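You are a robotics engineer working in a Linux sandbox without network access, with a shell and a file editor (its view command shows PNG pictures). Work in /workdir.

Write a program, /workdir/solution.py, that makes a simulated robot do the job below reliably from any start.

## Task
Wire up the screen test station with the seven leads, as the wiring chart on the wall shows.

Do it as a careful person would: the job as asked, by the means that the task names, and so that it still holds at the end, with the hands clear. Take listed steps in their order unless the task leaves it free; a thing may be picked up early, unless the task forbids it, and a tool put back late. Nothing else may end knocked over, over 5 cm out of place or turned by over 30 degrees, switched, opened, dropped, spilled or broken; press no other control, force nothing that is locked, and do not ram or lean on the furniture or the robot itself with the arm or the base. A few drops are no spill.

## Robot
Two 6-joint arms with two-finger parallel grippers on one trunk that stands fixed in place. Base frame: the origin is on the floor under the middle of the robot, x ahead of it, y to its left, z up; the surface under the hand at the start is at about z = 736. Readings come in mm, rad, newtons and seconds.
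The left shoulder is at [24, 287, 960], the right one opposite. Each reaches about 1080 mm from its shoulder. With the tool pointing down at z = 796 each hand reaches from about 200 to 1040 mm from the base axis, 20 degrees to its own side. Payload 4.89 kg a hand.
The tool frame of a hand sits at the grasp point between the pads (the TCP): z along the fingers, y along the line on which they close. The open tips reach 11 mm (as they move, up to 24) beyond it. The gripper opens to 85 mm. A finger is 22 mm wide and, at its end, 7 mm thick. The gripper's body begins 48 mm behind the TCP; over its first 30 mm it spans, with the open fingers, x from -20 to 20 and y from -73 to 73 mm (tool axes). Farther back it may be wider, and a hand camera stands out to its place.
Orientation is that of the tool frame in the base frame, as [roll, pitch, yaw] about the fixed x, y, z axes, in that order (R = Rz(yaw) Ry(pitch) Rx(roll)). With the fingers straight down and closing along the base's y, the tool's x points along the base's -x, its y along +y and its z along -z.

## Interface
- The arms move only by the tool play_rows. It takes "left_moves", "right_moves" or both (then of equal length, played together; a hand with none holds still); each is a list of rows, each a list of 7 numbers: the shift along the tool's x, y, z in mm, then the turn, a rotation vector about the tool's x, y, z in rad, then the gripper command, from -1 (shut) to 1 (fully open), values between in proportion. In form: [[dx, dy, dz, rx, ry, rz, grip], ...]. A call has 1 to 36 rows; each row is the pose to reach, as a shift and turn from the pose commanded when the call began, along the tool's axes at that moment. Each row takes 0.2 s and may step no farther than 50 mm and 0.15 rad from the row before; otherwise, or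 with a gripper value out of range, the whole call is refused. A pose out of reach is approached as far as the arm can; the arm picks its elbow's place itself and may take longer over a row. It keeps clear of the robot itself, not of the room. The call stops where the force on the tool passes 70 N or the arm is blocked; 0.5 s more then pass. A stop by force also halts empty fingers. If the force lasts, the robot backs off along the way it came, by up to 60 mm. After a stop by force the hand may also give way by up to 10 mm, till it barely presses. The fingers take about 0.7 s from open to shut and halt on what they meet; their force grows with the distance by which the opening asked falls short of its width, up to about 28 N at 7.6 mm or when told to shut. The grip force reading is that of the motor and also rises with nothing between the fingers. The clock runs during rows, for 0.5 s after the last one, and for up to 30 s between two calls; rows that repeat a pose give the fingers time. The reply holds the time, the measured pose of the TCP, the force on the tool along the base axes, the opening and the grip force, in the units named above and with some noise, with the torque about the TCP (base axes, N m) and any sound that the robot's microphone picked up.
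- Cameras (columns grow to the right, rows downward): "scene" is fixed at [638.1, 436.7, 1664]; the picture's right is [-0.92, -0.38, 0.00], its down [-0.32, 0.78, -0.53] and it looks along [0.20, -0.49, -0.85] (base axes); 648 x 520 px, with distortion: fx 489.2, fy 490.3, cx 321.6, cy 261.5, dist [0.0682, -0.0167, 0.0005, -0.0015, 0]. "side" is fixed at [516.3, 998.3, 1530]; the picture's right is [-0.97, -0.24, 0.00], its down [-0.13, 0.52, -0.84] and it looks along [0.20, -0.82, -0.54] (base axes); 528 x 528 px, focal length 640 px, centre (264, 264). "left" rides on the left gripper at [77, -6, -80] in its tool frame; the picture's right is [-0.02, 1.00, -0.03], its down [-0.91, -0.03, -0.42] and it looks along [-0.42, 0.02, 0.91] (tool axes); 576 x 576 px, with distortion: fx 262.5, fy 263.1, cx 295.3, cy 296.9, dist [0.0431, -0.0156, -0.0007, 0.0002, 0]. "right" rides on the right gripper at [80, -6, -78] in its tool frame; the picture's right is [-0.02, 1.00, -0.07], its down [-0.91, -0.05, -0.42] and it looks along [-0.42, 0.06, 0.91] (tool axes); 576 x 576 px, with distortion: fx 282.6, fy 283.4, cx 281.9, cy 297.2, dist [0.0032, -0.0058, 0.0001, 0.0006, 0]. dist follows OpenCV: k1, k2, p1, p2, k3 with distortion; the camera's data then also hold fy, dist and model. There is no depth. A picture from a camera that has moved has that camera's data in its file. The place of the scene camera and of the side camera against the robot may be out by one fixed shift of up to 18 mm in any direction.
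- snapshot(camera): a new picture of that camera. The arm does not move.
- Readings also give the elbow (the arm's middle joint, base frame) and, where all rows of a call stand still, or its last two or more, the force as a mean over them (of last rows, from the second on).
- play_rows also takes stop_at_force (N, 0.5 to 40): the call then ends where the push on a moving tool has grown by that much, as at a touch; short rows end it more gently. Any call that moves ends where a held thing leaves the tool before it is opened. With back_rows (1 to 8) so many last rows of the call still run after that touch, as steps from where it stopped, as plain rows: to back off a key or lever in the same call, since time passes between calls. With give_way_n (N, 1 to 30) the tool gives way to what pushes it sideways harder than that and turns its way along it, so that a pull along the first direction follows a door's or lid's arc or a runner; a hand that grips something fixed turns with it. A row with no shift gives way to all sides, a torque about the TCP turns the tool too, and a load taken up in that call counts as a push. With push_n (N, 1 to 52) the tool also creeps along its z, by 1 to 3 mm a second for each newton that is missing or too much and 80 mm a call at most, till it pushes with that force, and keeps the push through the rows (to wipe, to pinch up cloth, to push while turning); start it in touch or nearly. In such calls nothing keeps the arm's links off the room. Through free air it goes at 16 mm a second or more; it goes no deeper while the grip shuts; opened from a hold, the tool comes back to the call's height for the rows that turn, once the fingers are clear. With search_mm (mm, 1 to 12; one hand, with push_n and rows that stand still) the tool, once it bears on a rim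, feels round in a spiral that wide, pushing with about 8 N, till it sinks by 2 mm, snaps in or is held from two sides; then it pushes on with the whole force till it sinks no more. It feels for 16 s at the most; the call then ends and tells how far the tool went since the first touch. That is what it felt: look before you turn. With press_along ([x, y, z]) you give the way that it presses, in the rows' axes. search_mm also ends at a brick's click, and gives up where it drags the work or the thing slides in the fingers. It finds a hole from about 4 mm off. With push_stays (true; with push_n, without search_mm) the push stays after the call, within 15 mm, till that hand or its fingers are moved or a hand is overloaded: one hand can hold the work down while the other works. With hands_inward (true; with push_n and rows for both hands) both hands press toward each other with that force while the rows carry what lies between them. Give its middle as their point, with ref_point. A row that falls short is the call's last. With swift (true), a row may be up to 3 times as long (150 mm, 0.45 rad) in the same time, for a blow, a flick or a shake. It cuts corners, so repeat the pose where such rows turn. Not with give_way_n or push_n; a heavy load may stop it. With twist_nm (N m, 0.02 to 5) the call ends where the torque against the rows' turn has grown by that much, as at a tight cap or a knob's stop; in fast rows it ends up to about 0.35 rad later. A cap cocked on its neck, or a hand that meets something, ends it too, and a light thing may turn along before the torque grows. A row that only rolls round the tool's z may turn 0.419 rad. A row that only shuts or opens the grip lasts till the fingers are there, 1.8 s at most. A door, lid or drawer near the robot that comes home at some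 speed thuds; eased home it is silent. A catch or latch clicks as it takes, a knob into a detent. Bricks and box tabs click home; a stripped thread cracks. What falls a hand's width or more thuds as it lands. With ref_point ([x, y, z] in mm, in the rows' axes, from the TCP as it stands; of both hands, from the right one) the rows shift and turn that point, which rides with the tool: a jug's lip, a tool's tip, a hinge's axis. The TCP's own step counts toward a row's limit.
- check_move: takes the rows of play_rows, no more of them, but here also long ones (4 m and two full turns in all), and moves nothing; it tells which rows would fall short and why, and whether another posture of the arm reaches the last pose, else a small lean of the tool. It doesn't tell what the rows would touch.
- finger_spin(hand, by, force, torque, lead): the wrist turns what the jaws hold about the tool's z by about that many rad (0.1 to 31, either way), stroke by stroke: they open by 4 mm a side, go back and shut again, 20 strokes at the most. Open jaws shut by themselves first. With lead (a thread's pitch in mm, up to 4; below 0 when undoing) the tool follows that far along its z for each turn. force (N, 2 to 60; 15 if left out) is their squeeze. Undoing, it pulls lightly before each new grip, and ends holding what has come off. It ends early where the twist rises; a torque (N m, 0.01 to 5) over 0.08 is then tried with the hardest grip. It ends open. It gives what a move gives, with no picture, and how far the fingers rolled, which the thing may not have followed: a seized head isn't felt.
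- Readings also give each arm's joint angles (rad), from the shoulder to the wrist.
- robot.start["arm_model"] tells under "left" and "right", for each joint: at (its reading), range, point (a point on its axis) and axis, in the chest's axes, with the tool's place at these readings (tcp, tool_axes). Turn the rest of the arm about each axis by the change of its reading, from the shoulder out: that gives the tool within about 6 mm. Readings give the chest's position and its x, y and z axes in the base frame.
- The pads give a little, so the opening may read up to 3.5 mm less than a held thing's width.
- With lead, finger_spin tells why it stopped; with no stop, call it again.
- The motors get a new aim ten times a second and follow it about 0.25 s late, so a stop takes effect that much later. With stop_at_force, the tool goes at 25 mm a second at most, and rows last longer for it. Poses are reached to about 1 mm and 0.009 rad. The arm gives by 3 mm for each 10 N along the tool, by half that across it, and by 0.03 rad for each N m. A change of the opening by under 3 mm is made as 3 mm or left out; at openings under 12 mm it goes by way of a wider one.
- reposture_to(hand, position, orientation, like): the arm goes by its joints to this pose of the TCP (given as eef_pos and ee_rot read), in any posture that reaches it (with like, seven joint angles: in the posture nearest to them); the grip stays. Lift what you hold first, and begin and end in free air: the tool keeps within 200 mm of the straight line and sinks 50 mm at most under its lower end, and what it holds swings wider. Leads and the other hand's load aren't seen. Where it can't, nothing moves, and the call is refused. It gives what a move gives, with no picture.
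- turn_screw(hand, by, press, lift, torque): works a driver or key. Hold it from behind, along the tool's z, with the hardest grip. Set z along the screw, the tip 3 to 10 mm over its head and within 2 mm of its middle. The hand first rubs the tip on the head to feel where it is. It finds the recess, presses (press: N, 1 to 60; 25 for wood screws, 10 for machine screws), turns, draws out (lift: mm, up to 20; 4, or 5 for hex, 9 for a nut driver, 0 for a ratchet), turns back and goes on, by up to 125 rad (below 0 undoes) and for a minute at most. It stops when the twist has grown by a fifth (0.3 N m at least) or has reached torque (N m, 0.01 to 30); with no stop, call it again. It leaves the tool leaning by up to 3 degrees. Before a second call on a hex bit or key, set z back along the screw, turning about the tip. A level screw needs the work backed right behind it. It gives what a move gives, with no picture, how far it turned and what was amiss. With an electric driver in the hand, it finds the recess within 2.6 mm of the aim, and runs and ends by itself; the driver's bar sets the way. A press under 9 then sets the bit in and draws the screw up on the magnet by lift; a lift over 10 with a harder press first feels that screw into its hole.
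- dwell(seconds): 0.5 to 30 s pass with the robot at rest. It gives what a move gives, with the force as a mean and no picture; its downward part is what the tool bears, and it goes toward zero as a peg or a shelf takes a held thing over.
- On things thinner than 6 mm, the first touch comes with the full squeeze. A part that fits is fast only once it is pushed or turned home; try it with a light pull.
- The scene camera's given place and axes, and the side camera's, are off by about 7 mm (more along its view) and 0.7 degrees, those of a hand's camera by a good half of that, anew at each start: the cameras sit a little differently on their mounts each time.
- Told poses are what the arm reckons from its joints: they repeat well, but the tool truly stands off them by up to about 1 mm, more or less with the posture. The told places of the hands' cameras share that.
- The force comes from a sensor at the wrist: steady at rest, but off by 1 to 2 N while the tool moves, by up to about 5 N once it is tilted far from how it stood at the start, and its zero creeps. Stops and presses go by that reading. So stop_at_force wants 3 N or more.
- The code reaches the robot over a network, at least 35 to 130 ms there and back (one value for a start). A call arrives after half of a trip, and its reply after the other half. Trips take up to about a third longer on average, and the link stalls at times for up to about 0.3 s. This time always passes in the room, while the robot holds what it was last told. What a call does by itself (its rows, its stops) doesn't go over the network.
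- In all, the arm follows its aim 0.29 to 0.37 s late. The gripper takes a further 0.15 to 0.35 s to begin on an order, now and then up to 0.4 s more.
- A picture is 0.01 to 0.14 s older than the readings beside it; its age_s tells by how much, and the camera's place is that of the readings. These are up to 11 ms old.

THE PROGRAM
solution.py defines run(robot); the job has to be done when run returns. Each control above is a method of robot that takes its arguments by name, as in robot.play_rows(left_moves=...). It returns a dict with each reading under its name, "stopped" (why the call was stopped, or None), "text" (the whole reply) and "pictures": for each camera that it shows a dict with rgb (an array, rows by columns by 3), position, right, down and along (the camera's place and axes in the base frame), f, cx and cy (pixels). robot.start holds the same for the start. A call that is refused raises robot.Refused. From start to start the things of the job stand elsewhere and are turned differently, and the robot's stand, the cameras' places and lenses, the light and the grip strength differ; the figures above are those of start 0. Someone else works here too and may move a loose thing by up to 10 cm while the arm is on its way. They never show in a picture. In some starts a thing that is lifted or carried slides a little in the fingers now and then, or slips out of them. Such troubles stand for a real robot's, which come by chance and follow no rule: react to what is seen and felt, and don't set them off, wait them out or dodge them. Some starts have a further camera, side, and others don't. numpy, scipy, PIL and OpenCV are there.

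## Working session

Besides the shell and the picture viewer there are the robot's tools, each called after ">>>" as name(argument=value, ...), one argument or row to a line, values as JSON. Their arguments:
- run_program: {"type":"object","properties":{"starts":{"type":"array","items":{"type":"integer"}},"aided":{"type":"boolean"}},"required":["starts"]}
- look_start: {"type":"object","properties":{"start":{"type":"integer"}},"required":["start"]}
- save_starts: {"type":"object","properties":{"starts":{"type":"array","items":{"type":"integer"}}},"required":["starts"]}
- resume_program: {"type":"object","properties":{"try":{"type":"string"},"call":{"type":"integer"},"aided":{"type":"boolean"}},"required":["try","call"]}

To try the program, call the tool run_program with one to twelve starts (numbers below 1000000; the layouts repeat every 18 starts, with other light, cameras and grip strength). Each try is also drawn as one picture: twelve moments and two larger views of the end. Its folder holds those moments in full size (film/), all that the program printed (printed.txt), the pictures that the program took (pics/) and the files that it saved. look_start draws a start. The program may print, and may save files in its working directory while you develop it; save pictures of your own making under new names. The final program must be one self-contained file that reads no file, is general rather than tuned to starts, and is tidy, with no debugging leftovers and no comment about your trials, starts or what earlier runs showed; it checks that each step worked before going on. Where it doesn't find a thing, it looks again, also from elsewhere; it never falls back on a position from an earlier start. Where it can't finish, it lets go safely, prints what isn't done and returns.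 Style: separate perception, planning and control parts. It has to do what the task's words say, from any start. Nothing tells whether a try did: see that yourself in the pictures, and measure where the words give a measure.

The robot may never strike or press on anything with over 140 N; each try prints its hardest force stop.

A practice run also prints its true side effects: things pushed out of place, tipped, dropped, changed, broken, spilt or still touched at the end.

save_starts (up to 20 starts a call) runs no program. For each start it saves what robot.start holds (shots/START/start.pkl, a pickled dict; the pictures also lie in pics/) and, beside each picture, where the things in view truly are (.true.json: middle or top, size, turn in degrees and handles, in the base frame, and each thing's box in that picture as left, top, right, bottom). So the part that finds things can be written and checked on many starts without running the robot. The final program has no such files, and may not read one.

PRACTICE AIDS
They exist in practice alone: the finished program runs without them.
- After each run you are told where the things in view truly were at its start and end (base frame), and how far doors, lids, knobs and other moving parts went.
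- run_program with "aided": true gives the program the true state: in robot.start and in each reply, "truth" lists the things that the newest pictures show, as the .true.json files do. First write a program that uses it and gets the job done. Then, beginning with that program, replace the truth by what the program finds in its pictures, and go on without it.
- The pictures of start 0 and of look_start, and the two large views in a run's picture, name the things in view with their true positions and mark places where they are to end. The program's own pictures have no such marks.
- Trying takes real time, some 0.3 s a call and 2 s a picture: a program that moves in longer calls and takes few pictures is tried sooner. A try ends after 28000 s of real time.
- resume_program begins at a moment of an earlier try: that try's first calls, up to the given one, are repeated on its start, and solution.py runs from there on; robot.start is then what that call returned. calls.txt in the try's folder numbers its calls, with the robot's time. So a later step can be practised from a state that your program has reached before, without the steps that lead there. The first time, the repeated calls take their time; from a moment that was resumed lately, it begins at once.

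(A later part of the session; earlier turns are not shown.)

```bash
cd /workdir && cp -r src w/src_v5 2>/dev/null; ls w | head -80; wc -l src/*.py; cat src/00_head.py src/10_geometry.py
```

```text
a.txt
b.txt
base.py
build.py
ed.py
ex.py
first_0.pkl
first_1.pkl
first_10.pkl
first_11.pkl
first_12.pkl
first_13.pkl
first_14.pkl
first_15.pkl
first_16.pkl
first_17.pkl
first_2.pkl
first_21.pkl
first_22.pkl
first_23.pkl
first_24.pkl
first_25.pkl
first_26.pkl
first_27.pkl
first_28.pkl
first_29.pkl
first_3.pkl
first_30.pkl
first_4.pkl
first_5.pkl
first_6.pkl
first_7.pkl
first_8.pkl
first_9.pkl
gs.py
hist.py
ins.py
ins2.py
lay.py
m.py
mkx.py
o.png
o1.png
o2.png
o3.png
o4.png
pd.py
pp.py
pp2.py
push.pkl
r.py
rec.py
rl.py
scene0.png
scene1.png
scene2.png
snd.py
sol.py
src_v2
src_v3
src_v4
src_v5
st.py
stack.py
t1.py
t10.py
t11.py
t12.py
t13.py
t14.py
t15.py
t16.py
t17.py
t18.py
t2.py
t20.py
t21.py
t22.py
t23.py
t24.py
   31 src/00_head.py
  146 src/10_geometry.py
  159 src/20_panels.py
  243 src/30_leads.py
  247 src/35_station.py
  319 src/40_planning.py
  238 src/50_control.py
  299 src/60_job.py
 1682 total
"""Wire up the screen test station: seven leads, fourteen plugs, each pushed in till it clicks.

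Parts: geometry, perception (panels, leads), planning, control, and the job itself.
Lengths are in mm, angles in degrees unless named otherwise, points in the base frame.
"""
import functools
import itertools
from dataclasses import dataclass, field, replace

import cv2
import numpy as np
from scipy import ndimage, optimize
from scipy.spatial.transform import Rotation

HANDS = ("left", "right")
UP = np.array([0.0, 0.0, 1.0])

# With the table balanced to white: each colour's range of hues, its saturation on a lead,
# and its chroma on a label in the shade.
COLOURS = {"red": (-44, 24), "yellow": (24, 68), "green": (96, 172), "blue": (184, 260)}
LEAD_SATURATION = {"red": 0.68, "yellow": 0.76, "green": 0.56, "blue": 0.67}
LABEL_CHROMA = {"red": 0.18, "yellow": 0.25, "green": 0.1, "blue": 0.2}

# The wiring chart: each device's sockets from left to right. Equal entries share a lead.
CHART = {
    "driver A": (("red", "A"), ("blue", "A"), ("yellow", "A")),
    "pattern generator": (("yellow", "A"), ("blue", "A"), ("red", "A"), ("red", "B"),
                          ("blue", "B"), ("yellow", "B"), ("green", "meter")),
    "driver B": (("yellow", "B"), ("blue", "B"), ("red", "B")),
    "light meter": (("green", "meter"),),
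}


# --------------------------------------------------------------------------------------
# Geometry
# --------------------------------------------------------------------------------------

def frame(yaw=0.0, pitch=0.0, roll=0.0):
    """Axes whose x heads along yaw and rises by pitch, rolled about that x."""
    return Rotation.from_euler("ZYX", [yaw, -pitch, roll], degrees=True).as_matrix()


def tool_frame(yaw=0.0, pitch=0.0, roll=0.0):
    """Tool axes with the fingers down, leaning forward by pitch, and the camera behind."""
    return frame(yaw, pitch, roll) @ np.diag([-1.0, 1.0, -1.0])


def wrap(angle):
    return (angle + 180.0) % 360.0 - 180.0


def ramp(value, low, high):
    return np.clip((value - low) / (high - low), 0.0, 1.0)


def beyond(value, margin):
    """The part of a value that lies outside plus or minus margin."""
    return value - np.clip(value, -margin, margin)


def lattice(origin, row_axis, rows, column_axis, columns):
    """A plane of points, rows by columns."""
    return (np.asarray(origin, float) + np.multiply.outer(rows, row_axis)[:, None]
            + np.multiply.outer(columns, column_axis)[None])


def span(half, cell=1.0):
    """Evenly spaced offsets from -half to half."""
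    return np.arange(-round(half / cell), round(half / cell) + 1) * cell


def hull_distance(corners, points):
    """How far 2D points lie outside the convex hull of the corners; negative inside."""
    hull = corners[cv2.convexHull(corners.astype(np.float32), returnPoints=False).ravel()]
    edges = np.roll(hull, -1, axis=0) - hull
    normals = edges[:, ::-1] * [1, -1] / np.maximum(np.linalg.norm(edges, axis=1, keepdims=True), 1e-9)
    return (points @ normals.T - np.sum(normals * hull, axis=1)).max(axis=-1)


def fingertip_reach(opening):
    """How far the fingertips stand beyond the TCP."""
    return 24.3 - 13.3 * (opening / 85.0) ** 2.6


def side_of(hand):
    return 1.0 if hand == "left" else -1.0


def from_shoulder(hand, position, axes):
    """Where the wrist stands from the arm's first axis, for a pose of the tool."""
    return position - 242.0 * axes[:, 2] - [60.0, 420.0 * side_of(hand), 960.0]


def overreach(hand, position, axes):
    """How far poses of the tool lie beyond the arm's easy reach; negative within it."""
    x, y, z = np.moveaxis(from_shoulder(hand, position, axes), -1, 0)
    out = np.sqrt(np.maximum(x * x + y * y - 134.0 ** 2, 0.0))
    return np.hypot(out + 100.0 * axes[2, 2], z - 100.0 * axes[0, 2]) - 790.0


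def gripper_parts(position, axes, opening):
    """Corner points of convex shapes that cover the pads, the fingers' links and the body."""
    end, gap = fingertip_reach(opening), opening / 2
    pad = [(11.3, gap, end), (11.3, gap + 8, end), (11.3, gap, end - 38), (14, gap + 22, end - 38)]
    links = [(14, gap + 3, end - 34), (16, gap + 45, end - 34), (20, gap + 1, end - 45),
             (20, 5, -75), (20, 80, -75), (20, 80, -45)]
    body = [(20, -1, -52), (20, 40, -52), (38, -1, -100), (38, 40, -100)]
    return [position + np.array([(edge * x, side * y, z) for x, y, z in part for edge in (-1, 1)]) @ axes.T
            for part in (pad, links, body) for side in (-1, 1)]


class View:
    """A hand camera's picture, balanced to a white table, with its lens and pose.

    mount is the camera's correction (shift, then rotation vector, in its own axes). All
    views of one camera share that array, so calibrating it corrects them all. gripper lists
    the corner points of the convex parts that hide some of the picture.
    """

    def __init__(self, picture, mount, gripper=()):
        self.mount = mount
        self.told_position = np.array(picture["position"], float)
        self.told_axes = np.column_stack([picture[key] for key in ("right", "down", "along")])
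        self.focal = np.array([picture["f"], picture.get("fy", picture["f"])], float)
        self.centre = np.array([picture["cx"], picture["cy"]], float) - 0.5
        self.distortion = np.array(picture.get("dist", np.zeros(5)), float)
        rgb = np.asarray(picture["rgb"], np.float32)
        some = rgb[::4, ::4].reshape(-1, 3)
        high, low = some.max(axis=1), some.min(axis=1)
        grey = (high >= np.percentile(high, 55)) & (high - low < 0.3 * high)
        self.rgb = rgb / np.maximum(np.median(some[grey] if grey.any() else some, axis=0), 1.0)
        self.hue, saturation, self.value = cv2.split(cv2.cvtColor(self.rgb, cv2.COLOR_RGB2HSV))
        self.chroma = saturation * self.value
        purity = self.chroma / (self.value + 0.02)
        self.masks = {colour: self.has_hue(colour) * ramp(purity / pure, 0.25, 0.8)
                      for colour, pure in LEAD_SATURATION.items()}
        self.coloured = np.minimum(sum(self.masks.values()), 1.0)
        self.clear = np.ones_like(self.value)
        for corners in gripper:
            self.blank(self.clear, corners)
        self.busy = np.maximum(self.coloured, ramp(self.value, 0.55, 0.4))

    @property
    def position(self):
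        return self.told_position + self.told_axes @ self.mount[:3]

    @property
    def axes(self):
        return self.told_axes @ cv2.Rodrigues(np.radians(self.mount[3:]))[0]

    def has_hue(self, colour):
        low, high = COLOURS[colour]
        return ramp(np.abs(wrap(self.hue - (low + high) / 2)) - (high - low) / 2, 4, -4)

    def label_mask(self, colour):
        return self.has_hue(colour) * ramp(self.chroma / LABEL_CHROMA[colour], 0.4, 1.0)

    def project(self, points):
        """Pixels (column, row) of points; far outside the picture for those not in front."""
        local = (np.asarray(points, float) - self.position) @ self.axes
        depth = np.maximum(local[..., 2], 1e-3)
        x, y = np.clip(local[..., 0] / depth, -3, 3), np.clip(local[..., 1] / depth, -3, 3)
        k1, k2, p1, p2, k3 = self.distortion
        r = np.minimum(x * x + y * y, 2.6)
        scale = 1 + r * (k1 + r * (k2 + r * k3))
        bent = np.stack([x * scale + 2 * p1 * x * y + p2 * (r + 2 * x * x),
                         y * scale + 2 * p2 * x * y + p1 * (r + 2 * y * y)], axis=-1)
        return bent * self.focal + self.centre

    def blank(self, image, corners):
        """Zero the image where the convex solid with these corners appears."""
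        cv2.fillConvexPoly(image, cv2.convexHull(np.rint(self.project(corners)).astype(np.int32)), 0.0)

    def sample(self, image, points):
        """The image's values at a plane of points; zero outside the picture."""
        pixels = self.project(points).astype(np.float32)
        return cv2.remap(np.asarray(image, np.float32), pixels, None, cv2.INTER_LINEAR)
```

```bash
cd /workdir && cat src/40_planning.py
```

```text
# --------------------------------------------------------------------------------------
# Planning
# --------------------------------------------------------------------------------------

LEAN = 12.0             # forward lean of the fingers, which keeps the hand off the devices
MOST_LEAN = 24.0        # of the fingers against a plug, beyond which the camera would meet the cords
TURN_LIMIT = 115.0      # how far the wrist turns the tool from straight ahead
TRAVEL_HEIGHT = 135.0   # of the TCP over the table, clear of the devices
CARRY_HEIGHT = 62.0     # of a held plug over the table, clear of the plugs that are in
CORD_SLACK = 320.0      # how far a lead's ends may be apart without a pull
LOOP_DEPTH = 228.0      # how far from the devices a plugged lead hangs
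WALL_ROOM = 70.0        # how far the wrist may pass the last socket toward the side wall


@dataclass
class Hold:
    """A place to pinch, so far from a plug's middle toward its tip. marks are points on what is pinched."""
    along: float
    point: np.ndarray
    heading: float
    width: float
    top: float
    marks: np.ndarray
    firm: bool = False
    roll: float = 0.0

    @property
    def on_cord(self):
        return self.along < -BODY_LENGTH / 2


@dataclass
class Grasp:
    """A pose of the tool around a plug or its cord. Only a firm one serves to plug in.

    With an entry (a shift in the tool's axes) the fingers come down there, shut, and push
    the cords that hang over the plug aside before they open.
    """
    position: np.ndarray
    axes: np.ndarray
    opening: float
    hold: Hold = None
    firm: bool = False
    cost: float = 0.0
    entry: np.ndarray = None

    def carried(self, origin, axes):
        """This grasp, moved along with its thing."""
        return replace(self, position=origin + axes @ self.position, axes=axes @ self.axes,
                       hold=replace(self.hold, marks=origin + self.hold.marks @ axes.T))


def panel_poses(hand, outer, inner):
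    """Camera places and tool axes that show the sockets between two points from all sides."""
    side = side_of(hand)
    for share, yaw, pitch, roll in ((0.85, 0, 35, 0), (0.7, -40, 35, 0), (0.6, -30, 20, 30), (0.5, 0, 10, 0),
                                    (0.5, 0, 42, 0), (0.4, 30, 20, -30), (0.4, 45, 35, 0), (0.3, 15, 30, 25),
                                    (0.3, -15, 30, -25), (0.1, 0, 35, 0)):
        axes = tool_frame(side * yaw, pitch, side * roll)
        yield outer + share * (inner - outer) + 10 * UP - axes @ [-86.0, 0.0, 175.0], axes


def survey_poses(station, hand, round_):
    """Poses that overlook a hand's half of the table, other ones in each round; the last is its rest."""
    back, shift, height, lean = ((200, 0, 290, 5), (150, 60, 260, 0), (260, -50, 220, 20))[round_ % 3]
    places = [(back, 110 + shift, height, lean), (back, 330 + shift, height, lean), (480, 260, 380, 5)]
    return [(station.point(-back, side_of(hand) * left, height), tool_frame(station.yaw, lean))
            for back, left, height, lean in places]


def close_poses(station, hand, plug):
    """Poses that show a plug from both sides and then from above."""
    ahead, left, _ = station.local(plug.centre)
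    return [(station.point(ahead - back, max(left + side_of(hand) * aside, station.right_end - WALL_ROOM), 195),
             tool_frame(station.yaw, 5)) for back, aside in ((115, -140), (115, 140), (35, 0))]


def inspection_poses(station, hand, sockets):
    """Poses that look straight down on the plugs in these sockets, and then the hand's rest."""
    lanes = [station.lane(socket) for socket in sockets]
    lefts = np.linspace(min(lanes) - WALL_ROOM, max(lanes) + WALL_ROOM, 3 + int(np.ptp(lanes) / 65))
    return [*((station.point(-48, left, 195), tool_frame(station.yaw, 5)) for left in lefts),
            survey_poses(station, hand, 0)[-1]]


def tool_pose(held, plug):
    """The tool's pose that brings a held plug to where plug is."""
    axes = plug.axes @ held.axes.T
    return plug.centre - axes @ held.centre, axes


def stretch(hand, plug):
    """The arm's overreach when it holds a plug there."""
    return overreach(hand, plug.centre + 20 * UP, tool_frame(plug.angles[0], LEAN))


def hindrance(station, ends, plug):
    """How much the lead with these ends, dragged to its sockets and plugged in, hinders taking a loose plug."""
    lanes = [station.lane(socket) for socket in station.sockets_of(ends[0].lead)]
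    ahead, left, _ = station.local(plug.centre)
    turns = np.linspace(0, np.pi, 90)
    distance = np.hypot(ahead + LOOP_DEPTH * np.sin(turns),
                        left - np.mean(lanes) - np.ptp(lanes) / 2 * np.cos(turns)).min()
    lanes += [station.local(end.plug.centre)[1] for end in ends]
    crossed = min(lanes) < left < max(lanes) and ahead > -LOOP_DEPTH
    return (max(ramp(distance, 45, 10), 0.4 * crossed) * (1 + ramp(ahead, -130, -180))
            + 2.5 * ramp(distance, 65, 35) * ramp(ahead, -85, -45))


def first_lead(station, ends):
    """The lead to work on: one that is half in, else the first in the order that buries plugs least.
    A lead that keeps failing waits for the others."""
    leads = {end.lead: [other for other in ends if other.lead == end.lead] for end in ends if end.seen}
    ranks = {lead: (sum(end.tries for end in own) // 6, len(own), -sum(end.seen for end in own))
             for lead, own in leads.items()}
    due = [lead for lead in leads if ranks[lead] == min(ranks.values())]
    waiting = [end for lead in due for end in leads[lead]]
    harm = np.array([[hindrance(station, leads[lead], end.plug) for end in waiting] for lead in due])
    places = np.array(list(itertools.permutations(range(len(due)))))
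    earlier = places[:, :, None] < places[:, None, [due.index(end.lead) for end in waiting]]
    place = places[np.sum((earlier * harm).sum(axis=1) ** 1.5, axis=1).argmin()]
    print("order", [due[k][0][0] + due[k][1][0] for k in np.argsort(place)], [(due[i][0][0] + e.lead[0][0] + e.lead[1][0], round(harm[i, j], 1)) for i in range(len(due)) for j, e in enumerate(waiting) if place[i] < place[due.index(e.lead)] and harm[i, j] > 0.45])  #D
    return due[place.argmin()]


def next_step(station, ends):
    """The end to take next and its socket, such that a lead's two plugs need not pass each other."""
    lead = first_lead(station, ends)
    own, sockets = [end for end in ends if end.lead == lead and end.seen], station.sockets_of(lead)

    def cost(step):
        end, socket = step
        total, side = 70.0 * end.tries + 30.0 * end.hardship, 1 if socket is sockets[0] else -1
        for mate in (mate for mate in own if mate is not end):
            across = end.plug.axes[:, 1] + mate.plug.axes[:, 1] + station.axes[:, 1]
            crossed = side * (end.plug.centre - mate.plug.centre) @ across < 0
            ahead, left, _ = station.local(mate.plug.centre)
            total += 400 * crossed - np.clip(side * (station.lane(socket) - left), 0, 150) + 0.3 * ahead
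        return total

    return min(((end, socket) for end in own for socket in sockets if not socket.filled), key=cost)


def best_hand(station, plug, socket):
    """The hand that best reaches a plug, and its socket too if it can."""
    def cost(hand):
        if hand not in station.hands(socket):
            return 1000 * (stretch(hand, plug) > 0) + 500 + stretch(hand, plug)
        worst = max(stretch(hand, plug), stretch(hand, station.seat(socket, hand)))
        return 1000 * (stretch(hand, plug) > 0) + 500 * (worst > 0) + worst

    return min(HANDS, key=cost)


def hand_hits(points, position, axes, opening):
    """Whether the hand or its camera meets any of the points on its way down to this pose."""
    x, y, z = ((points - position) @ axes).T
    rise = fingertip_reach(opening) - z
    depth = np.interp(rise, [36, 42, 88, 100], [12.5, 22, 22, 42])
    width = opening / 2 + np.interp(rise, [16, 22, 36, 42, 52, 92], [9, 15, 17, 26, 40, 66])
    camera = (x > 0) & (x < 118) & (np.abs(y) < 35) & (z < -55)
    return np.any(camera | (rise > -2) & (np.abs(x) < depth) & (np.abs(y) < width))


def lowest_fingertip(axes, opening):
    """How far the lowest corner of the fingers lies below the TCP."""
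    return np.abs(axes[2]) @ [11.0, opening / 2 + 7.0, fingertip_reach(opening)]


def holds(plug, views, table):
    """The places where a plug or its cord may be pinched."""
    yaw, pitch, roll = plug.angles
    level = -35 < pitch < 15 and abs(yaw) < TURN_LIMIT and plug.quality > 0.6
    body = plug.solids()[0]
    places = [(along, 0.0) for along in (-3, -6.5, -10, 5, 13)]
    if level and 15 < abs(roll) < 45:
        places += [(along, np.sign(roll) * min(0.6 * abs(roll), 25)) for along in (-6.5, -10)]
    for along, tilt in places:
        yield Hold(along, plug.along(along), yaw, np.ptp(body @ frame(yaw, 0, tilt)[:, 1]), body[:, 2].max(),
                   plug.marks(), level and along < 0 and (abs(roll) <= 15 or tilt != 0), tilt)
    course, seen = trace_cord(plug, views, table, 36)
    for at in range(1, 30, 2):
        near, far = (slice(max(at - count, 0), at + count + 1) for count in (3, 6))
        way = course[near][0] - course[near][-1]
        heading = np.degrees(np.arctan2(way[1], way[0]))
        if seen[near].mean() > 0.2:
            yield Hold(-BODY_LENGTH / 2 - RELIEF_LENGTH - 4 * at, course[at], heading, 8.0, course[near, 2].max() + 3,
                       np.vstack([course[far] + aside * frame(heading)[:, 1] for aside in (-1.5, 0, 1.5)]))


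def clutter(views, plug, fingertips, axes):
    """What takes up the fingers' plane over their tips: each cell's rise and its place across the
    fingers, and whether anything but the plug's body is there, and anything of another colour."""
    rises, xs, ys = np.arange(-2, 50, 2.0), span(11, 2.2), span(48)
    points = np.vstack([lattice(fingertips - rise * axes[:, 2], axes[:, 0], xs, axes[:, 1], ys) for rise in rises])
    seen = []
    for view in views:
        elsewhere = np.ones_like(view.value)
        view.blank(elsewhere, replace(plug, scale=1.1 * plug.scale).solids()[0])
        free = np.dstack([view.busy, view.coloured - view.masks[plug.colour]]) < 0.5 * view.clear[..., None]
        seen.append(view.sample(np.dstack([free, elsewhere]), points) > 0.5)
    empty, not_foreign, off_body = np.moveaxis(np.any(seen, axis=0).reshape(len(rises), len(xs), len(ys), 3), -1, 0)
    return rises, ys, off_body & ~empty | ~not_foreign, ~not_foreign


def is_overlaid(plug, views):
    """Whether a cord lies over a plug's tip or just before it."""
    level = lattice(plug.centre, plug.axes[:, 0], np.arange(21, 36.0),
                    frame(plug.angles[0])[:, 1], span(plug.size[0] / 2))
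    points = np.vstack([level + rise * UP for rise in np.arange(6, 36, 2.0)])
    return np.sum(np.min([view.sample(view.coloured, points) for view in views], axis=0) > 0.5) > 40


def ways_down(cells, width, top):
    """Yields (opening, entry, cost) for the ways to get the fingers round a thing of that width,
    whose top they clear by that rise."""
    rises, ys, anything, foreign = cells
    beside, low, high = np.abs(ys) - width / 2, rises < max(top - 6, 1), rises > top - 2

    def blocked(levels, under, between):
        return (anything[levels].any(axis=0)[:, under].sum() + foreign[levels].any(axis=0)[:, between].sum()) * 0.73

    parting = min((blocked(high, (np.abs(ys - aside) < 10) & (beside > 1), np.abs(ys - aside) < 10)
                   + 0.8 + abs(abs(aside) - 20) / 30, aside) for aside in np.arange(-38, 39, 2.0))
    for spare in (3.5, 2.2):
        under, tight = (beside > spare - 0.3) & (beside < spare + 8), (3.5 - spare) / 2
        for levels, entry, cost in ((rises > -3, None, 0.0), (low, np.array([0, parting[1], -top]), parting[0])):
            yield width + 2 * spare, entry, (cost + tight + blocked(levels, under, [])
                                             + blocked(levels, [], beside < 2) / 3)


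def approaches(plug, hold):
    """Tool axes to take a hold with, best first: (axes, whether the grasp is firm, cost)."""
    yaw = hold.heading if abs(hold.heading) < TURN_LIMIT else wrap(hold.heading + 180)
    pitch = plug.angles[1]
    if hold.roll:
        for lean in (6, 14, 22):
            yield frame(yaw, pitch, hold.roll) @ tool_frame(0, max(lean, min(-pitch, MOST_LEAN))), True, 1 + lean / 8
        return
    yield tool_frame(yaw, np.clip(0, LEAN + pitch, MOST_LEAN + pitch) if hold.firm else 4.0), hold.firm, 0.0
    yield tool_frame(yaw, MOST_LEAN), hold.firm and not plug.is_round and pitch > -5, 1.5
    for roll in (22, -22):
        yield tool_frame(yaw, LEAN, roll), False, 3.5 + 20 * hold.on_cord


def finger_hazards(station, loose):
    """Points that the fingers had better miss, with a cost: the metal tips of these loose plugs,
    and the stiff start of each seated plug's cord."""
    tips = [plug.along(along) + side * (plug.size[0] / 2 - 3) * plug.axes[:, 1]
            for plug in loose for along in (16, 21) for side in (-1, 1)]
    roots = [([plug.along(-back) for plug in station.seated()], 3.5) for back in (27, 31, 35)]
    return [(np.reshape(points, (-1, 3)), cost) for points, cost in [(tips, 6.0), *roots]]


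def plan_grasp(plug, views, station, hand, failed_holds, others):
    """The best grasp whose fingers come down beside the plug on nothing else, or None."""
    obstacles, overlaid, on_edge, grasps = station.obstacles(), is_overlaid(plug, views), abs(plug.angles[2]) > 45, []
    hazards = finger_hazards(station, others)
    for hold in holds(plug, views, station.table[hand]):
        reach, floor = fingertip_reach(hold.width), station.table[hand] + (-0.4 if hold.roll else 0.6)
        for axes, firm, cost in approaches(plug, hold):
            headroom = hold.point[2] - floor - lowest_fingertip(axes, hold.width + 7)
            position = hold.point + min(headroom / -axes[2, 2], 7.0 + 4 * hold.on_cord - reach) * axes[:, 2]
            if (overreach(hand, position, axes) > 12 or hand_hits(obstacles, position, axes, hold.width + 7)
                    or station.local(position - 242 * axes[:, 2])[1] < station.right_end - WALL_ROOM - 15):
                continue
            cost += 6 * (not firm) + 4 * failed_holds.count(hold.along)
            cost += 1 - hold.along / 40 + 2 * on_edge if hold.on_cord else abs(hold.along + 3) / 8
            cells = clutter(views, plug, position + reach * axes[:, 2], axes)
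            top = (hold.top + 1.3 - position[2] + lowest_fingertip(axes, hold.width)) / -axes[2, 2]
            for opening, entry, way in ways_down(cells, hold.width, top):
                if entry is None:
                    way += 1.5 * overlaid
                elif abs(axes[2, 1]) > 0.1 or hand_hits(obstacles, position + axes @ entry, axes, 0):
                    continue
                way += sum(harm * hand_hits(points, position, axes, opening) for points, harm in hazards)
                grasps.append(Grasp(position, axes, opening, hold, firm, cost + way, entry))
            break
    print("grasps", overlaid, " ".join("%d:%s" % (h, "/".join("%.1f" % min([g.cost for g in grasps if g.hold.along == h and (g.entry is None) == e] or [99]) for e in (True, False))) for h in dict.fromkeys(g.hold.along for g in grasps)))  #D
    return min(grasps, key=lambda grasp: grasp.cost, default=None)


def grasp_behind(plug):
    """The grasp on the strain relief of a plug in its socket, from which the fingers push on its body."""
    yaw, pitch, _ = plug.angles
    axes = tool_frame(yaw, max(pitch, 0) + 2)
    return Grasp(plug.along(-BODY_LENGTH / 2 - 13.5) + (11 - fingertip_reach(0)) * axes[:, 2], axes, plug.size[0] + 8)


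def plan_put_down(station, views, hand, held, start, end, anchor, socket):
    """The tool's pose that lays an end's plug, now held at start, on a clear spot on the way to its socket,
    turned toward the devices. anchor is the lead's other end."""
    points, room, floor_room = table_map(views, station)
    axes = tool_pose(held, start)[1]
    yaw, _, roll = start.angles
    tool_yaw = np.degrees(np.arctan2(-axes[0, 1], axes[1, 1]))
    turn = np.clip(tool_yaw + np.clip(yaw, -25, 25) - yaw, -TURN_LIMIT, TURN_LIMIT) - tool_yaw
    tip_over = 0.0 if start.is_round or abs(roll) < 20 else -40.0 * np.sign(roll)
    if abs(roll) > 55 and end.tries % 3 == 0:
        tip_over = -tip_over
    axes = frame(yaw + turn, 0, tip_over) @ frame(-yaw) @ tool_frame(tool_yaw, 8.0)
    positions = points - axes @ held.centre
    positions[..., 2] = station.table[hand] + lowest_fingertip(axes, held.size[0] + 7) + 1.5

    def distance(place):
        return np.linalg.norm((points - place)[..., :2], axis=-1)

    ahead, left, _ = np.moveaxis(station.local(points), -1, 0)
    cost = (4 * np.maximum(24 - room, 0) + 5 * np.maximum(28 - floor_room, 0)
            + 5 * np.maximum(distance(anchor) - CORD_SLACK, 0) + 2 * np.maximum(60 - distance(anchor), 0)
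            + 50 * np.maximum(overreach(hand, positions, axes), 0)
            + sum(70 * ramp(distance(place), 50, 20) for place in end.bad_places)
            + 0.6 * distance(start.centre) + 3 * np.maximum(ahead + 90, 0) + 0.5 * np.maximum(-110 - ahead, 0)
            + 5 * np.maximum(station.local(positions)[..., 0] + 80, 0)
            + (0.3 if hand in station.hands(socket) else 1.0) * np.abs(left - station.lane(socket)))
    print("park", station.local(points.reshape(-1, 3)[cost.argmin()]), room.ravel()[cost.argmin()], floor_room.ravel()[cost.argmin()], round(turn), tip_over)  #D
    return positions.reshape(-1, 3)[cost.argmin()], axes
```

```bash
cd /workdir && cat src/60_job.py
```

```text
# --------------------------------------------------------------------------------------
# The job
# --------------------------------------------------------------------------------------

PANELS_OF = {"left": ("driver A", "pattern generator"), "right": ("pattern generator", "driver B", "light meter")}
MOST_STEPS = 80
MOST_PRESSES = 3


class Job:
    def __init__(self, robot):
        readings = dict(robot.start)
        self.arms = {hand: Arm(robot, hand, readings) for hand in HANDS}
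        self.station = None
        self.ends = None
        self.views = []

    def stand_clear(self, arm):
        arm.opening = 20.0
        arm.move([450.0, side_of(arm.hand) * 290.0, 1040.0], tool_frame())

    def measure_panels(self, arm):
        """Find the panels on a hand's side and measure them with its camera; None if that fails."""
        side, views = side_of(arm.hand), []
        for x, lean, least in ((620, 25, 3), (540, 30, 2), (690, 25, 0)):
            views += [arm.look_from(np.array([x, side * y, 990.0]), tool_frame(0, lean)) for y in (310, 170, 30)]
            panels = find_panels(views, PANELS_OF[arm.hand])
            if panels:
                outer = panels["driver A" if side > 0 else "light meter"].point(0)
                inner = panels["pattern generator"].point(3 + side)
                views += [arm.look_from(*pose) for pose in panel_poses(arm.hand, outer, inner)]
                arm.rise(950.0)
                sightings = calibrate(views, panels)
                print("sightings", sightings)  #D
                if min(sightings) >= least and sum(sightings) >= 40:
                    return panels
                arm.mount[:] = 0.0
        return None

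    def find_station(self):
        panels = {}
        for hand, arm in self.arms.items():
            panels[hand] = self.measure_panels(arm)
            self.stand_clear(arm)
        if all(panels.values()):
            self.station = Station(panels)

    def feel_table(self):
        points, room, _ = table_map(self.views, self.station)
        for hand, arm in self.arms.items():
            wish = self.station.point(-110, side_of(hand) * 150)
            score = 20 * np.minimum(room, 30) - np.linalg.norm(points - wish, axis=-1)
            height = feel_table(arm, np.append(points.reshape(-1, 3)[score.argmax(), :2], self.station.origin[2]))
            print("table", hand, height, self.station.origin[2])  #D
            if height is not None and abs(height - self.station.origin[2]) < 2.5:
                self.station.table[hand] = height
            self.stand_clear(arm)

    def inspect(self, sockets):
        """Look closely at how the plugs sit in these sockets; one that has come out is a loose end again."""
        station = self.station
        for hand, arm in self.arms.items():
            own = [socket for socket in sockets if side_of(hand) * (station.lane(socket) + SOCKET_PITCH / 2) > 0]
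            views = [arm.look_from(*pose) for pose in inspection_poses(station, hand, own)] if own else []
            for socket in own:
                socket.misfit = seating_error(station.seat(socket, hand), views)
                if not socket.done: print("! doubts", str(socket), round(socket.misfit, 1))  #D
                if np.isinf(socket.misfit):
                    socket.filled = False
                    self.ends.append(End(socket.lead, station.seat(socket)))

    def survey(self):
        """Look over the sockets and the table, from other places too while a loose end is missing.
        Once all plugs are in, each is inspected."""
        station = self.station
        for round_ in range(3):
            self.views = [arm.look_from(*pose) for arm in sorted(self.arms.values(), key=lambda arm: arm.position[2])
                          for pose in survey_poses(station, arm.hand, round_)]
            if round_ == 0:
                self.inspect([socket for socket in station.sockets
                              if socket.filled and not (self.ends and looks_filled(station.seat(socket), self.views))])
            plugs = [plug for plug in find_loose_plugs(self.views, station, list(COLOURS))
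                     if plug.quality > 0.62 - 0.06 * round_]
            if self.ends is None:
                self.ends = name_ends(plugs, self.views, station)
            track_ends(self.ends, plugs)
            print("FILLED", "".join(str(int(s.filled)) for s in station.sockets))  #D
            print("survey", len(plugs), " ".join("%s%s(%d,%d,%d|%d)" % (e.lead[0][0], e.lead[1][0], *station.local(e.plug.centre)[:2], e.plug.angles[0], 100 * e.plug.quality * e.seen) for e in self.ends), "extra", [(p.colour, station.local(p.centre)[:2], round(p.quality, 2)) for p in plugs if all(e.plug is not p for e in self.ends)])  #D
            if all(end.seen for end in self.ends):
                return

    def study(self, arm, end):
        """Look closely at a loose end; returns the views, its plug (or None) and the best grasp (or None)."""
        station = self.station
        views = [arm.look_from(*pose) for pose in close_poses(station, arm.hand, end.plug)]
        plug, showing = measure_plug(end.plug, views, station)
        if plug is None:
            print("! no plug", end.lead)  #D
            return views, None, None
        if len(showing) < 3: print("! blocked view")  #D
        others = [other.plug for other in self.ends
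                  if other.seen and other is not end and np.linalg.norm((other.plug.centre - plug.centre)[:2]) > 8]
        grasp = plan_grasp(plug, views, station, arm.hand, end.failed_holds, others)
        print("plug" if grasp else "! no grasp", station.local(plug.centre), plug.angles, round(plug.quality, 2), *(("hold", grasp.hold.along, grasp.firm, round(grasp.cost, 1), grasp.entry) if grasp else ()))  #D
        return showing, plug, grasp

    def follow_drift(self, arm, plug, grasp):
        """Keep the open fingers over a thing that the parted cords drag along; returns the moved plug and grasp."""
        for _ in range(3):
            hold = grasp.hold
            drift = find_drift(hold.marks, hold.heading, 0 if hold.on_cord else 16, plug.colour, arm.look())
            moved = grasp.carried(*drift)
            print("drift", grasp.axes.T @ (moved.position - grasp.position), round(np.degrees(np.arcsin(drift[1][1, 0]))))  #D
            if (np.abs((moved.hold.marks - hold.marks) @ grasp.axes[:, :2] / [5, 1.8]).max() < 1
                    or hand_hits(self.station.obstacles(), moved.position, moved.axes, moved.opening)):
                break
            plug, grasp = plug.carried(*drift), moved
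            arm.move(grasp.position + grasp.entry[2] * grasp.axes[:, 2], grasp.axes, stride=5, stop_at_force=5)
        return plug, grasp

    def take(self, arm, end, views, plug, grasp):
        """Pick up a loose end; returns its plug in the tool's frame (or None) and whether it sits firmly."""
        end.overlaid = is_overlaid(plug, views) or grasp.entry is not None or not grasp.firm
        hover(arm, grasp)
        view = arm.look()
        if coverage(plug, [view]) < min(coverage(plug, views) - 0.3, 0.55):
            print("! moved", end.lead, coverage(plug, [view]))  #D
            return None, False
        plug = settle_plug(plug, views + [view], self.station.table[arm.hand])
        clear = grasp.entry is None or part_cords(arm, grasp)
        if clear and grasp.entry is not None:
            plug, grasp = self.follow_drift(arm, plug, grasp)
        if not (clear and close_on(arm, grasp)):
            print("! missed", end.lead, grasp.hold.along, arm.width)  #D
            end.failed_holds.append(grasp.hold.along)
            return None, False
        held = plug.seen_from(arm.position, arm.axes)
        firm = grasp.firm and abs(arm.width - plug.size[0]) < 1.5
        print("held", held.centre, "width %.1f/%.1f" % (arm.width, plug.size[0]), firm)  #D
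        if grasp.cost > 11 or firm != grasp.firm: print("! rough", end.lead, grasp.hold.along, round(grasp.cost, 1), arm.width)  #D
        if firm:
            pitch = np.degrees(np.arcsin(-held.axes[2, 0]))
            held = replace(held, centre=held.centre * [1, 0, 1], axes=tool_frame() @ frame(0, pitch))
        return held, firm

    def lift(self, arm, held, end):
        """Draw a held plug out from under what may lie over it, and raise it; returns whether that went well."""
        station, plug = self.station, held.carried(arm.position, arm.axes)
        out = np.minimum(-35.0 * frame(plug.angles[0])[:, 0], [0, 35, 0]) * (end.overlaid and plug.axes[0, 0] > -0.4)
        end.overlaid = False
        if any(np.linalg.norm((seated.centre - plug.along(10))[:2]) < 45 for seated in station.seated()):
            out -= max(station.local(plug.tip + out)[0] + 50, 0) * station.axes[:, 0]
        ahead, _, height = station.local(plug.centre + out)
        up = out + arm.axes[:, 2] * (CARRY_HEIGHT - height) / arm.axes[2, 2]
        back = up - max(ahead + 60, 0) * station.axes[:, 0]
        return carry(arm, [(arm.position + shift, arm.axes) for shift in (3 * UP, out + 4 * UP, up, back)])

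    def plug_in(self, arm, held, end, socket):
        """Bring a firmly held plug from the table into its socket; returns whether it is in."""
        seat = self.station.seat(socket, arm.hand)
        first = plug_in_hand(held, arm.look(), arm.position, arm.axes)
        held = replace(held, centre=held.along(beyond((first.centre - held.centre) @ held.axes[:, 0], 1.0)))
        position, axes = tool_pose(held, seat)
        before = -(held.size[2] + 5) * seat.axes[:, 0]
        over = (CARRY_HEIGHT - SOCKET_HEIGHT) * UP - 55 * seat.axes[:, 0]
        way = [(position + shift, axes) for shift in (over, (over + before) / 2 * [1, 1, 0], before)]
        if held.centre[0] > 1.5: print("! too far forward", held.centre)  #D
        if held.centre[0] > 1.5 or not (self.lift(arm, held, end) and carry(arm, way)):
            return False
        view = arm.look()
        now = plug_in_hand(held, view, arm.position, arm.axes)
        print("inhand", first.tip - held.tip, round(first.quality, 2), now.tip - held.tip, round(now.quality, 2), arm.width)  #D
        slide = (now.centre - first.centre) @ held.axes[:, 0]
        if abs(slide) > 3.2: print("! slid", str(socket), now.tip - first.tip)  #D
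        held = replace(held, centre=held.along(beyond(slide, 3.0)))
        if abs(slide) > 8 or cord_on_tip(held.carried(arm.position, arm.axes), view):
            return False
        arm.move(position + before, axes)
        if push_in(arm, held, seat):
            return True
        carry(arm, [(arm.position + before, arm.axes)])
        return False

    def put_down(self, arm, held, end, socket):
        """Lay a held plug where it can be taken well."""
        station = self.station
        others = [other.plug for other in self.ends if other.lead == end.lead and other is not end]
        others += [station.seat(twin) for twin in station.sockets_of(end.lead) if twin.filled]
        end.bad_places.append(end.plug.centre)
        position, axes = plan_put_down(station, self.views, arm.hand, held, held.carried(arm.position, arm.axes),
                                       end, others[0].centre, socket)
        end.bad_places.append(held.carried(position, axes).centre)
        if carry(arm, [(np.append(position[:2], arm.position[2]), axes)]):
            end.failed_holds.clear()
        if arm.holding:
            arm.shift((position[2] - arm.position[2]) * UP, stride=5, stop_at_force=4)

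    def attempt(self, end, socket):
        """Plug one end in, or else lay it where the next attempt has it easier.
        An end that proves hard to take is left for a moment, since its mate may be easier."""
        station, obstacles = self.station, self.station.obstacles()
        arm = self.arms[best_hand(station, end.plug, socket)]
        print("STEP", end.lead, station.local(end.plug.centre), "->", socket.device, arm.hand)  #D
        views, plug, grasp = self.study(arm, end)
        known, end.hardship = end.hardship, grasp.cost if grasp else 30.0
        if end.hardship > known + 4 and sum(other.seen and other.lead == end.lead for other in self.ends) > 1:
            print("deferred")  #D
            return
        end.tries, clicks = end.tries + 1, arm.clicks
        if grasp is None:
            return
        held, firm = self.take(arm, end, views, plug, grasp)
        if (firm and arm.hand in station.hands(socket) and stretch(arm.hand, station.seat(socket)) < 10
                and self.plug_in(arm, held, end, socket)):
            socket.filled, socket.misfit, socket.presses = True, 0.0, 0
            self.ends.remove(end)
        elif held:
            if arm.holding:
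                self.lift(arm, held, end)
            if arm.holding:
                self.put_down(arm, held, end, socket)
            end.plug, end.hardship = held.carried(arm.position, arm.axes), 0.0
        let_go(arm, obstacles, station.origin[2] + TRAVEL_HEIGHT)
        socket.clicked = arm.clicks > clicks

    def press(self, socket):
        """Push a plug home that is only part of the way in."""
        station = self.station
        arm = self.arms[best_hand(station, station.seat(socket), socket)]
        print("! STEP press", str(socket), arm.hand)  #D
        seat, clicks = station.seat(socket, arm.hand), arm.clicks
        socket.misfit, socket.presses = 0.0, socket.presses + 1
        plug = measure_stuck_plug(seat, [arm.look_from(*pose) for pose in close_poses(station, arm.hand, seat)])
        print("! stuck", seat.axes.T @ (plug.along(13.5) - seat.along(13.5)), plug.angles - seat.angles, round(plug.quality, 2))  #D
        grasp = grasp_behind(plug)
        hover(arm, grasp)
        if close_on(arm, grasp):
            press_home(arm, plug, seat, socket.clicked)
        let_go(arm, station.obstacles(but=socket), station.origin[2] + TRAVEL_HEIGHT)
        if arm.clicks > clicks:
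            socket.clicked, socket.presses = True, 0

    def step(self):
        """Do the next thing that is due; returns False if nothing is."""
        stuck = [socket for socket in self.unfinished() if socket.filled and socket.presses < MOST_PRESSES]
        if stuck:
            self.press(stuck[0])
        elif any(end.seen for end in self.ends):
            self.attempt(*next_step(self.station, self.ends))
        else:
            return False
        return True

    def unfinished(self):
        return [socket for socket in self.station.sockets if not socket.done]

    def work(self):
        for arm in self.arms.values():
            self.stand_clear(arm)
        self.find_station()
        if self.station is None:
            return
        print("EXACT", ({h: a.mount.tolist() for h, a in self.arms.items()}, {h: {n: (p.middle.tolist(), float(p.yaw), float(p.scale)) for n, p in P.items()} for h, P in self.station.panels.items()}))  #D
        self.survey()
        self.feel_table()
        for _ in range(MOST_STEPS):
            if not self.step():
                print("! steps", _)  #D
                return
            self.survey()

    def withdraw(self):
        """Lay down whatever is held, and take the hands away."""
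        for arm in self.arms.values():
            if self.station is not None:
                if arm.holding:
                    arm.shift((self.station.origin[2] + 28 - arm.position[2]) * UP, stride=5, stop_at_force=4)
                let_go(arm, self.station.obstacles(), self.station.origin[2] + TRAVEL_HEIGHT)
            self.stand_clear(arm)

    def report(self):
        if self.station is None:
            print("Not done: the station's sockets were not found, so no lead is plugged in.")
        elif self.unfinished():
            print("Not done:", "; ".join(map(str, self.unfinished())))
        else:
            print("All seven leads are plugged in as the chart shows.")


def run(robot):
    job = Job(robot)
    try:
        job.work()
    except robot.Refused as refusal:
        print("Stopped, because the robot refused a call:", refusal)
        job.withdraw()
    job.report()
```

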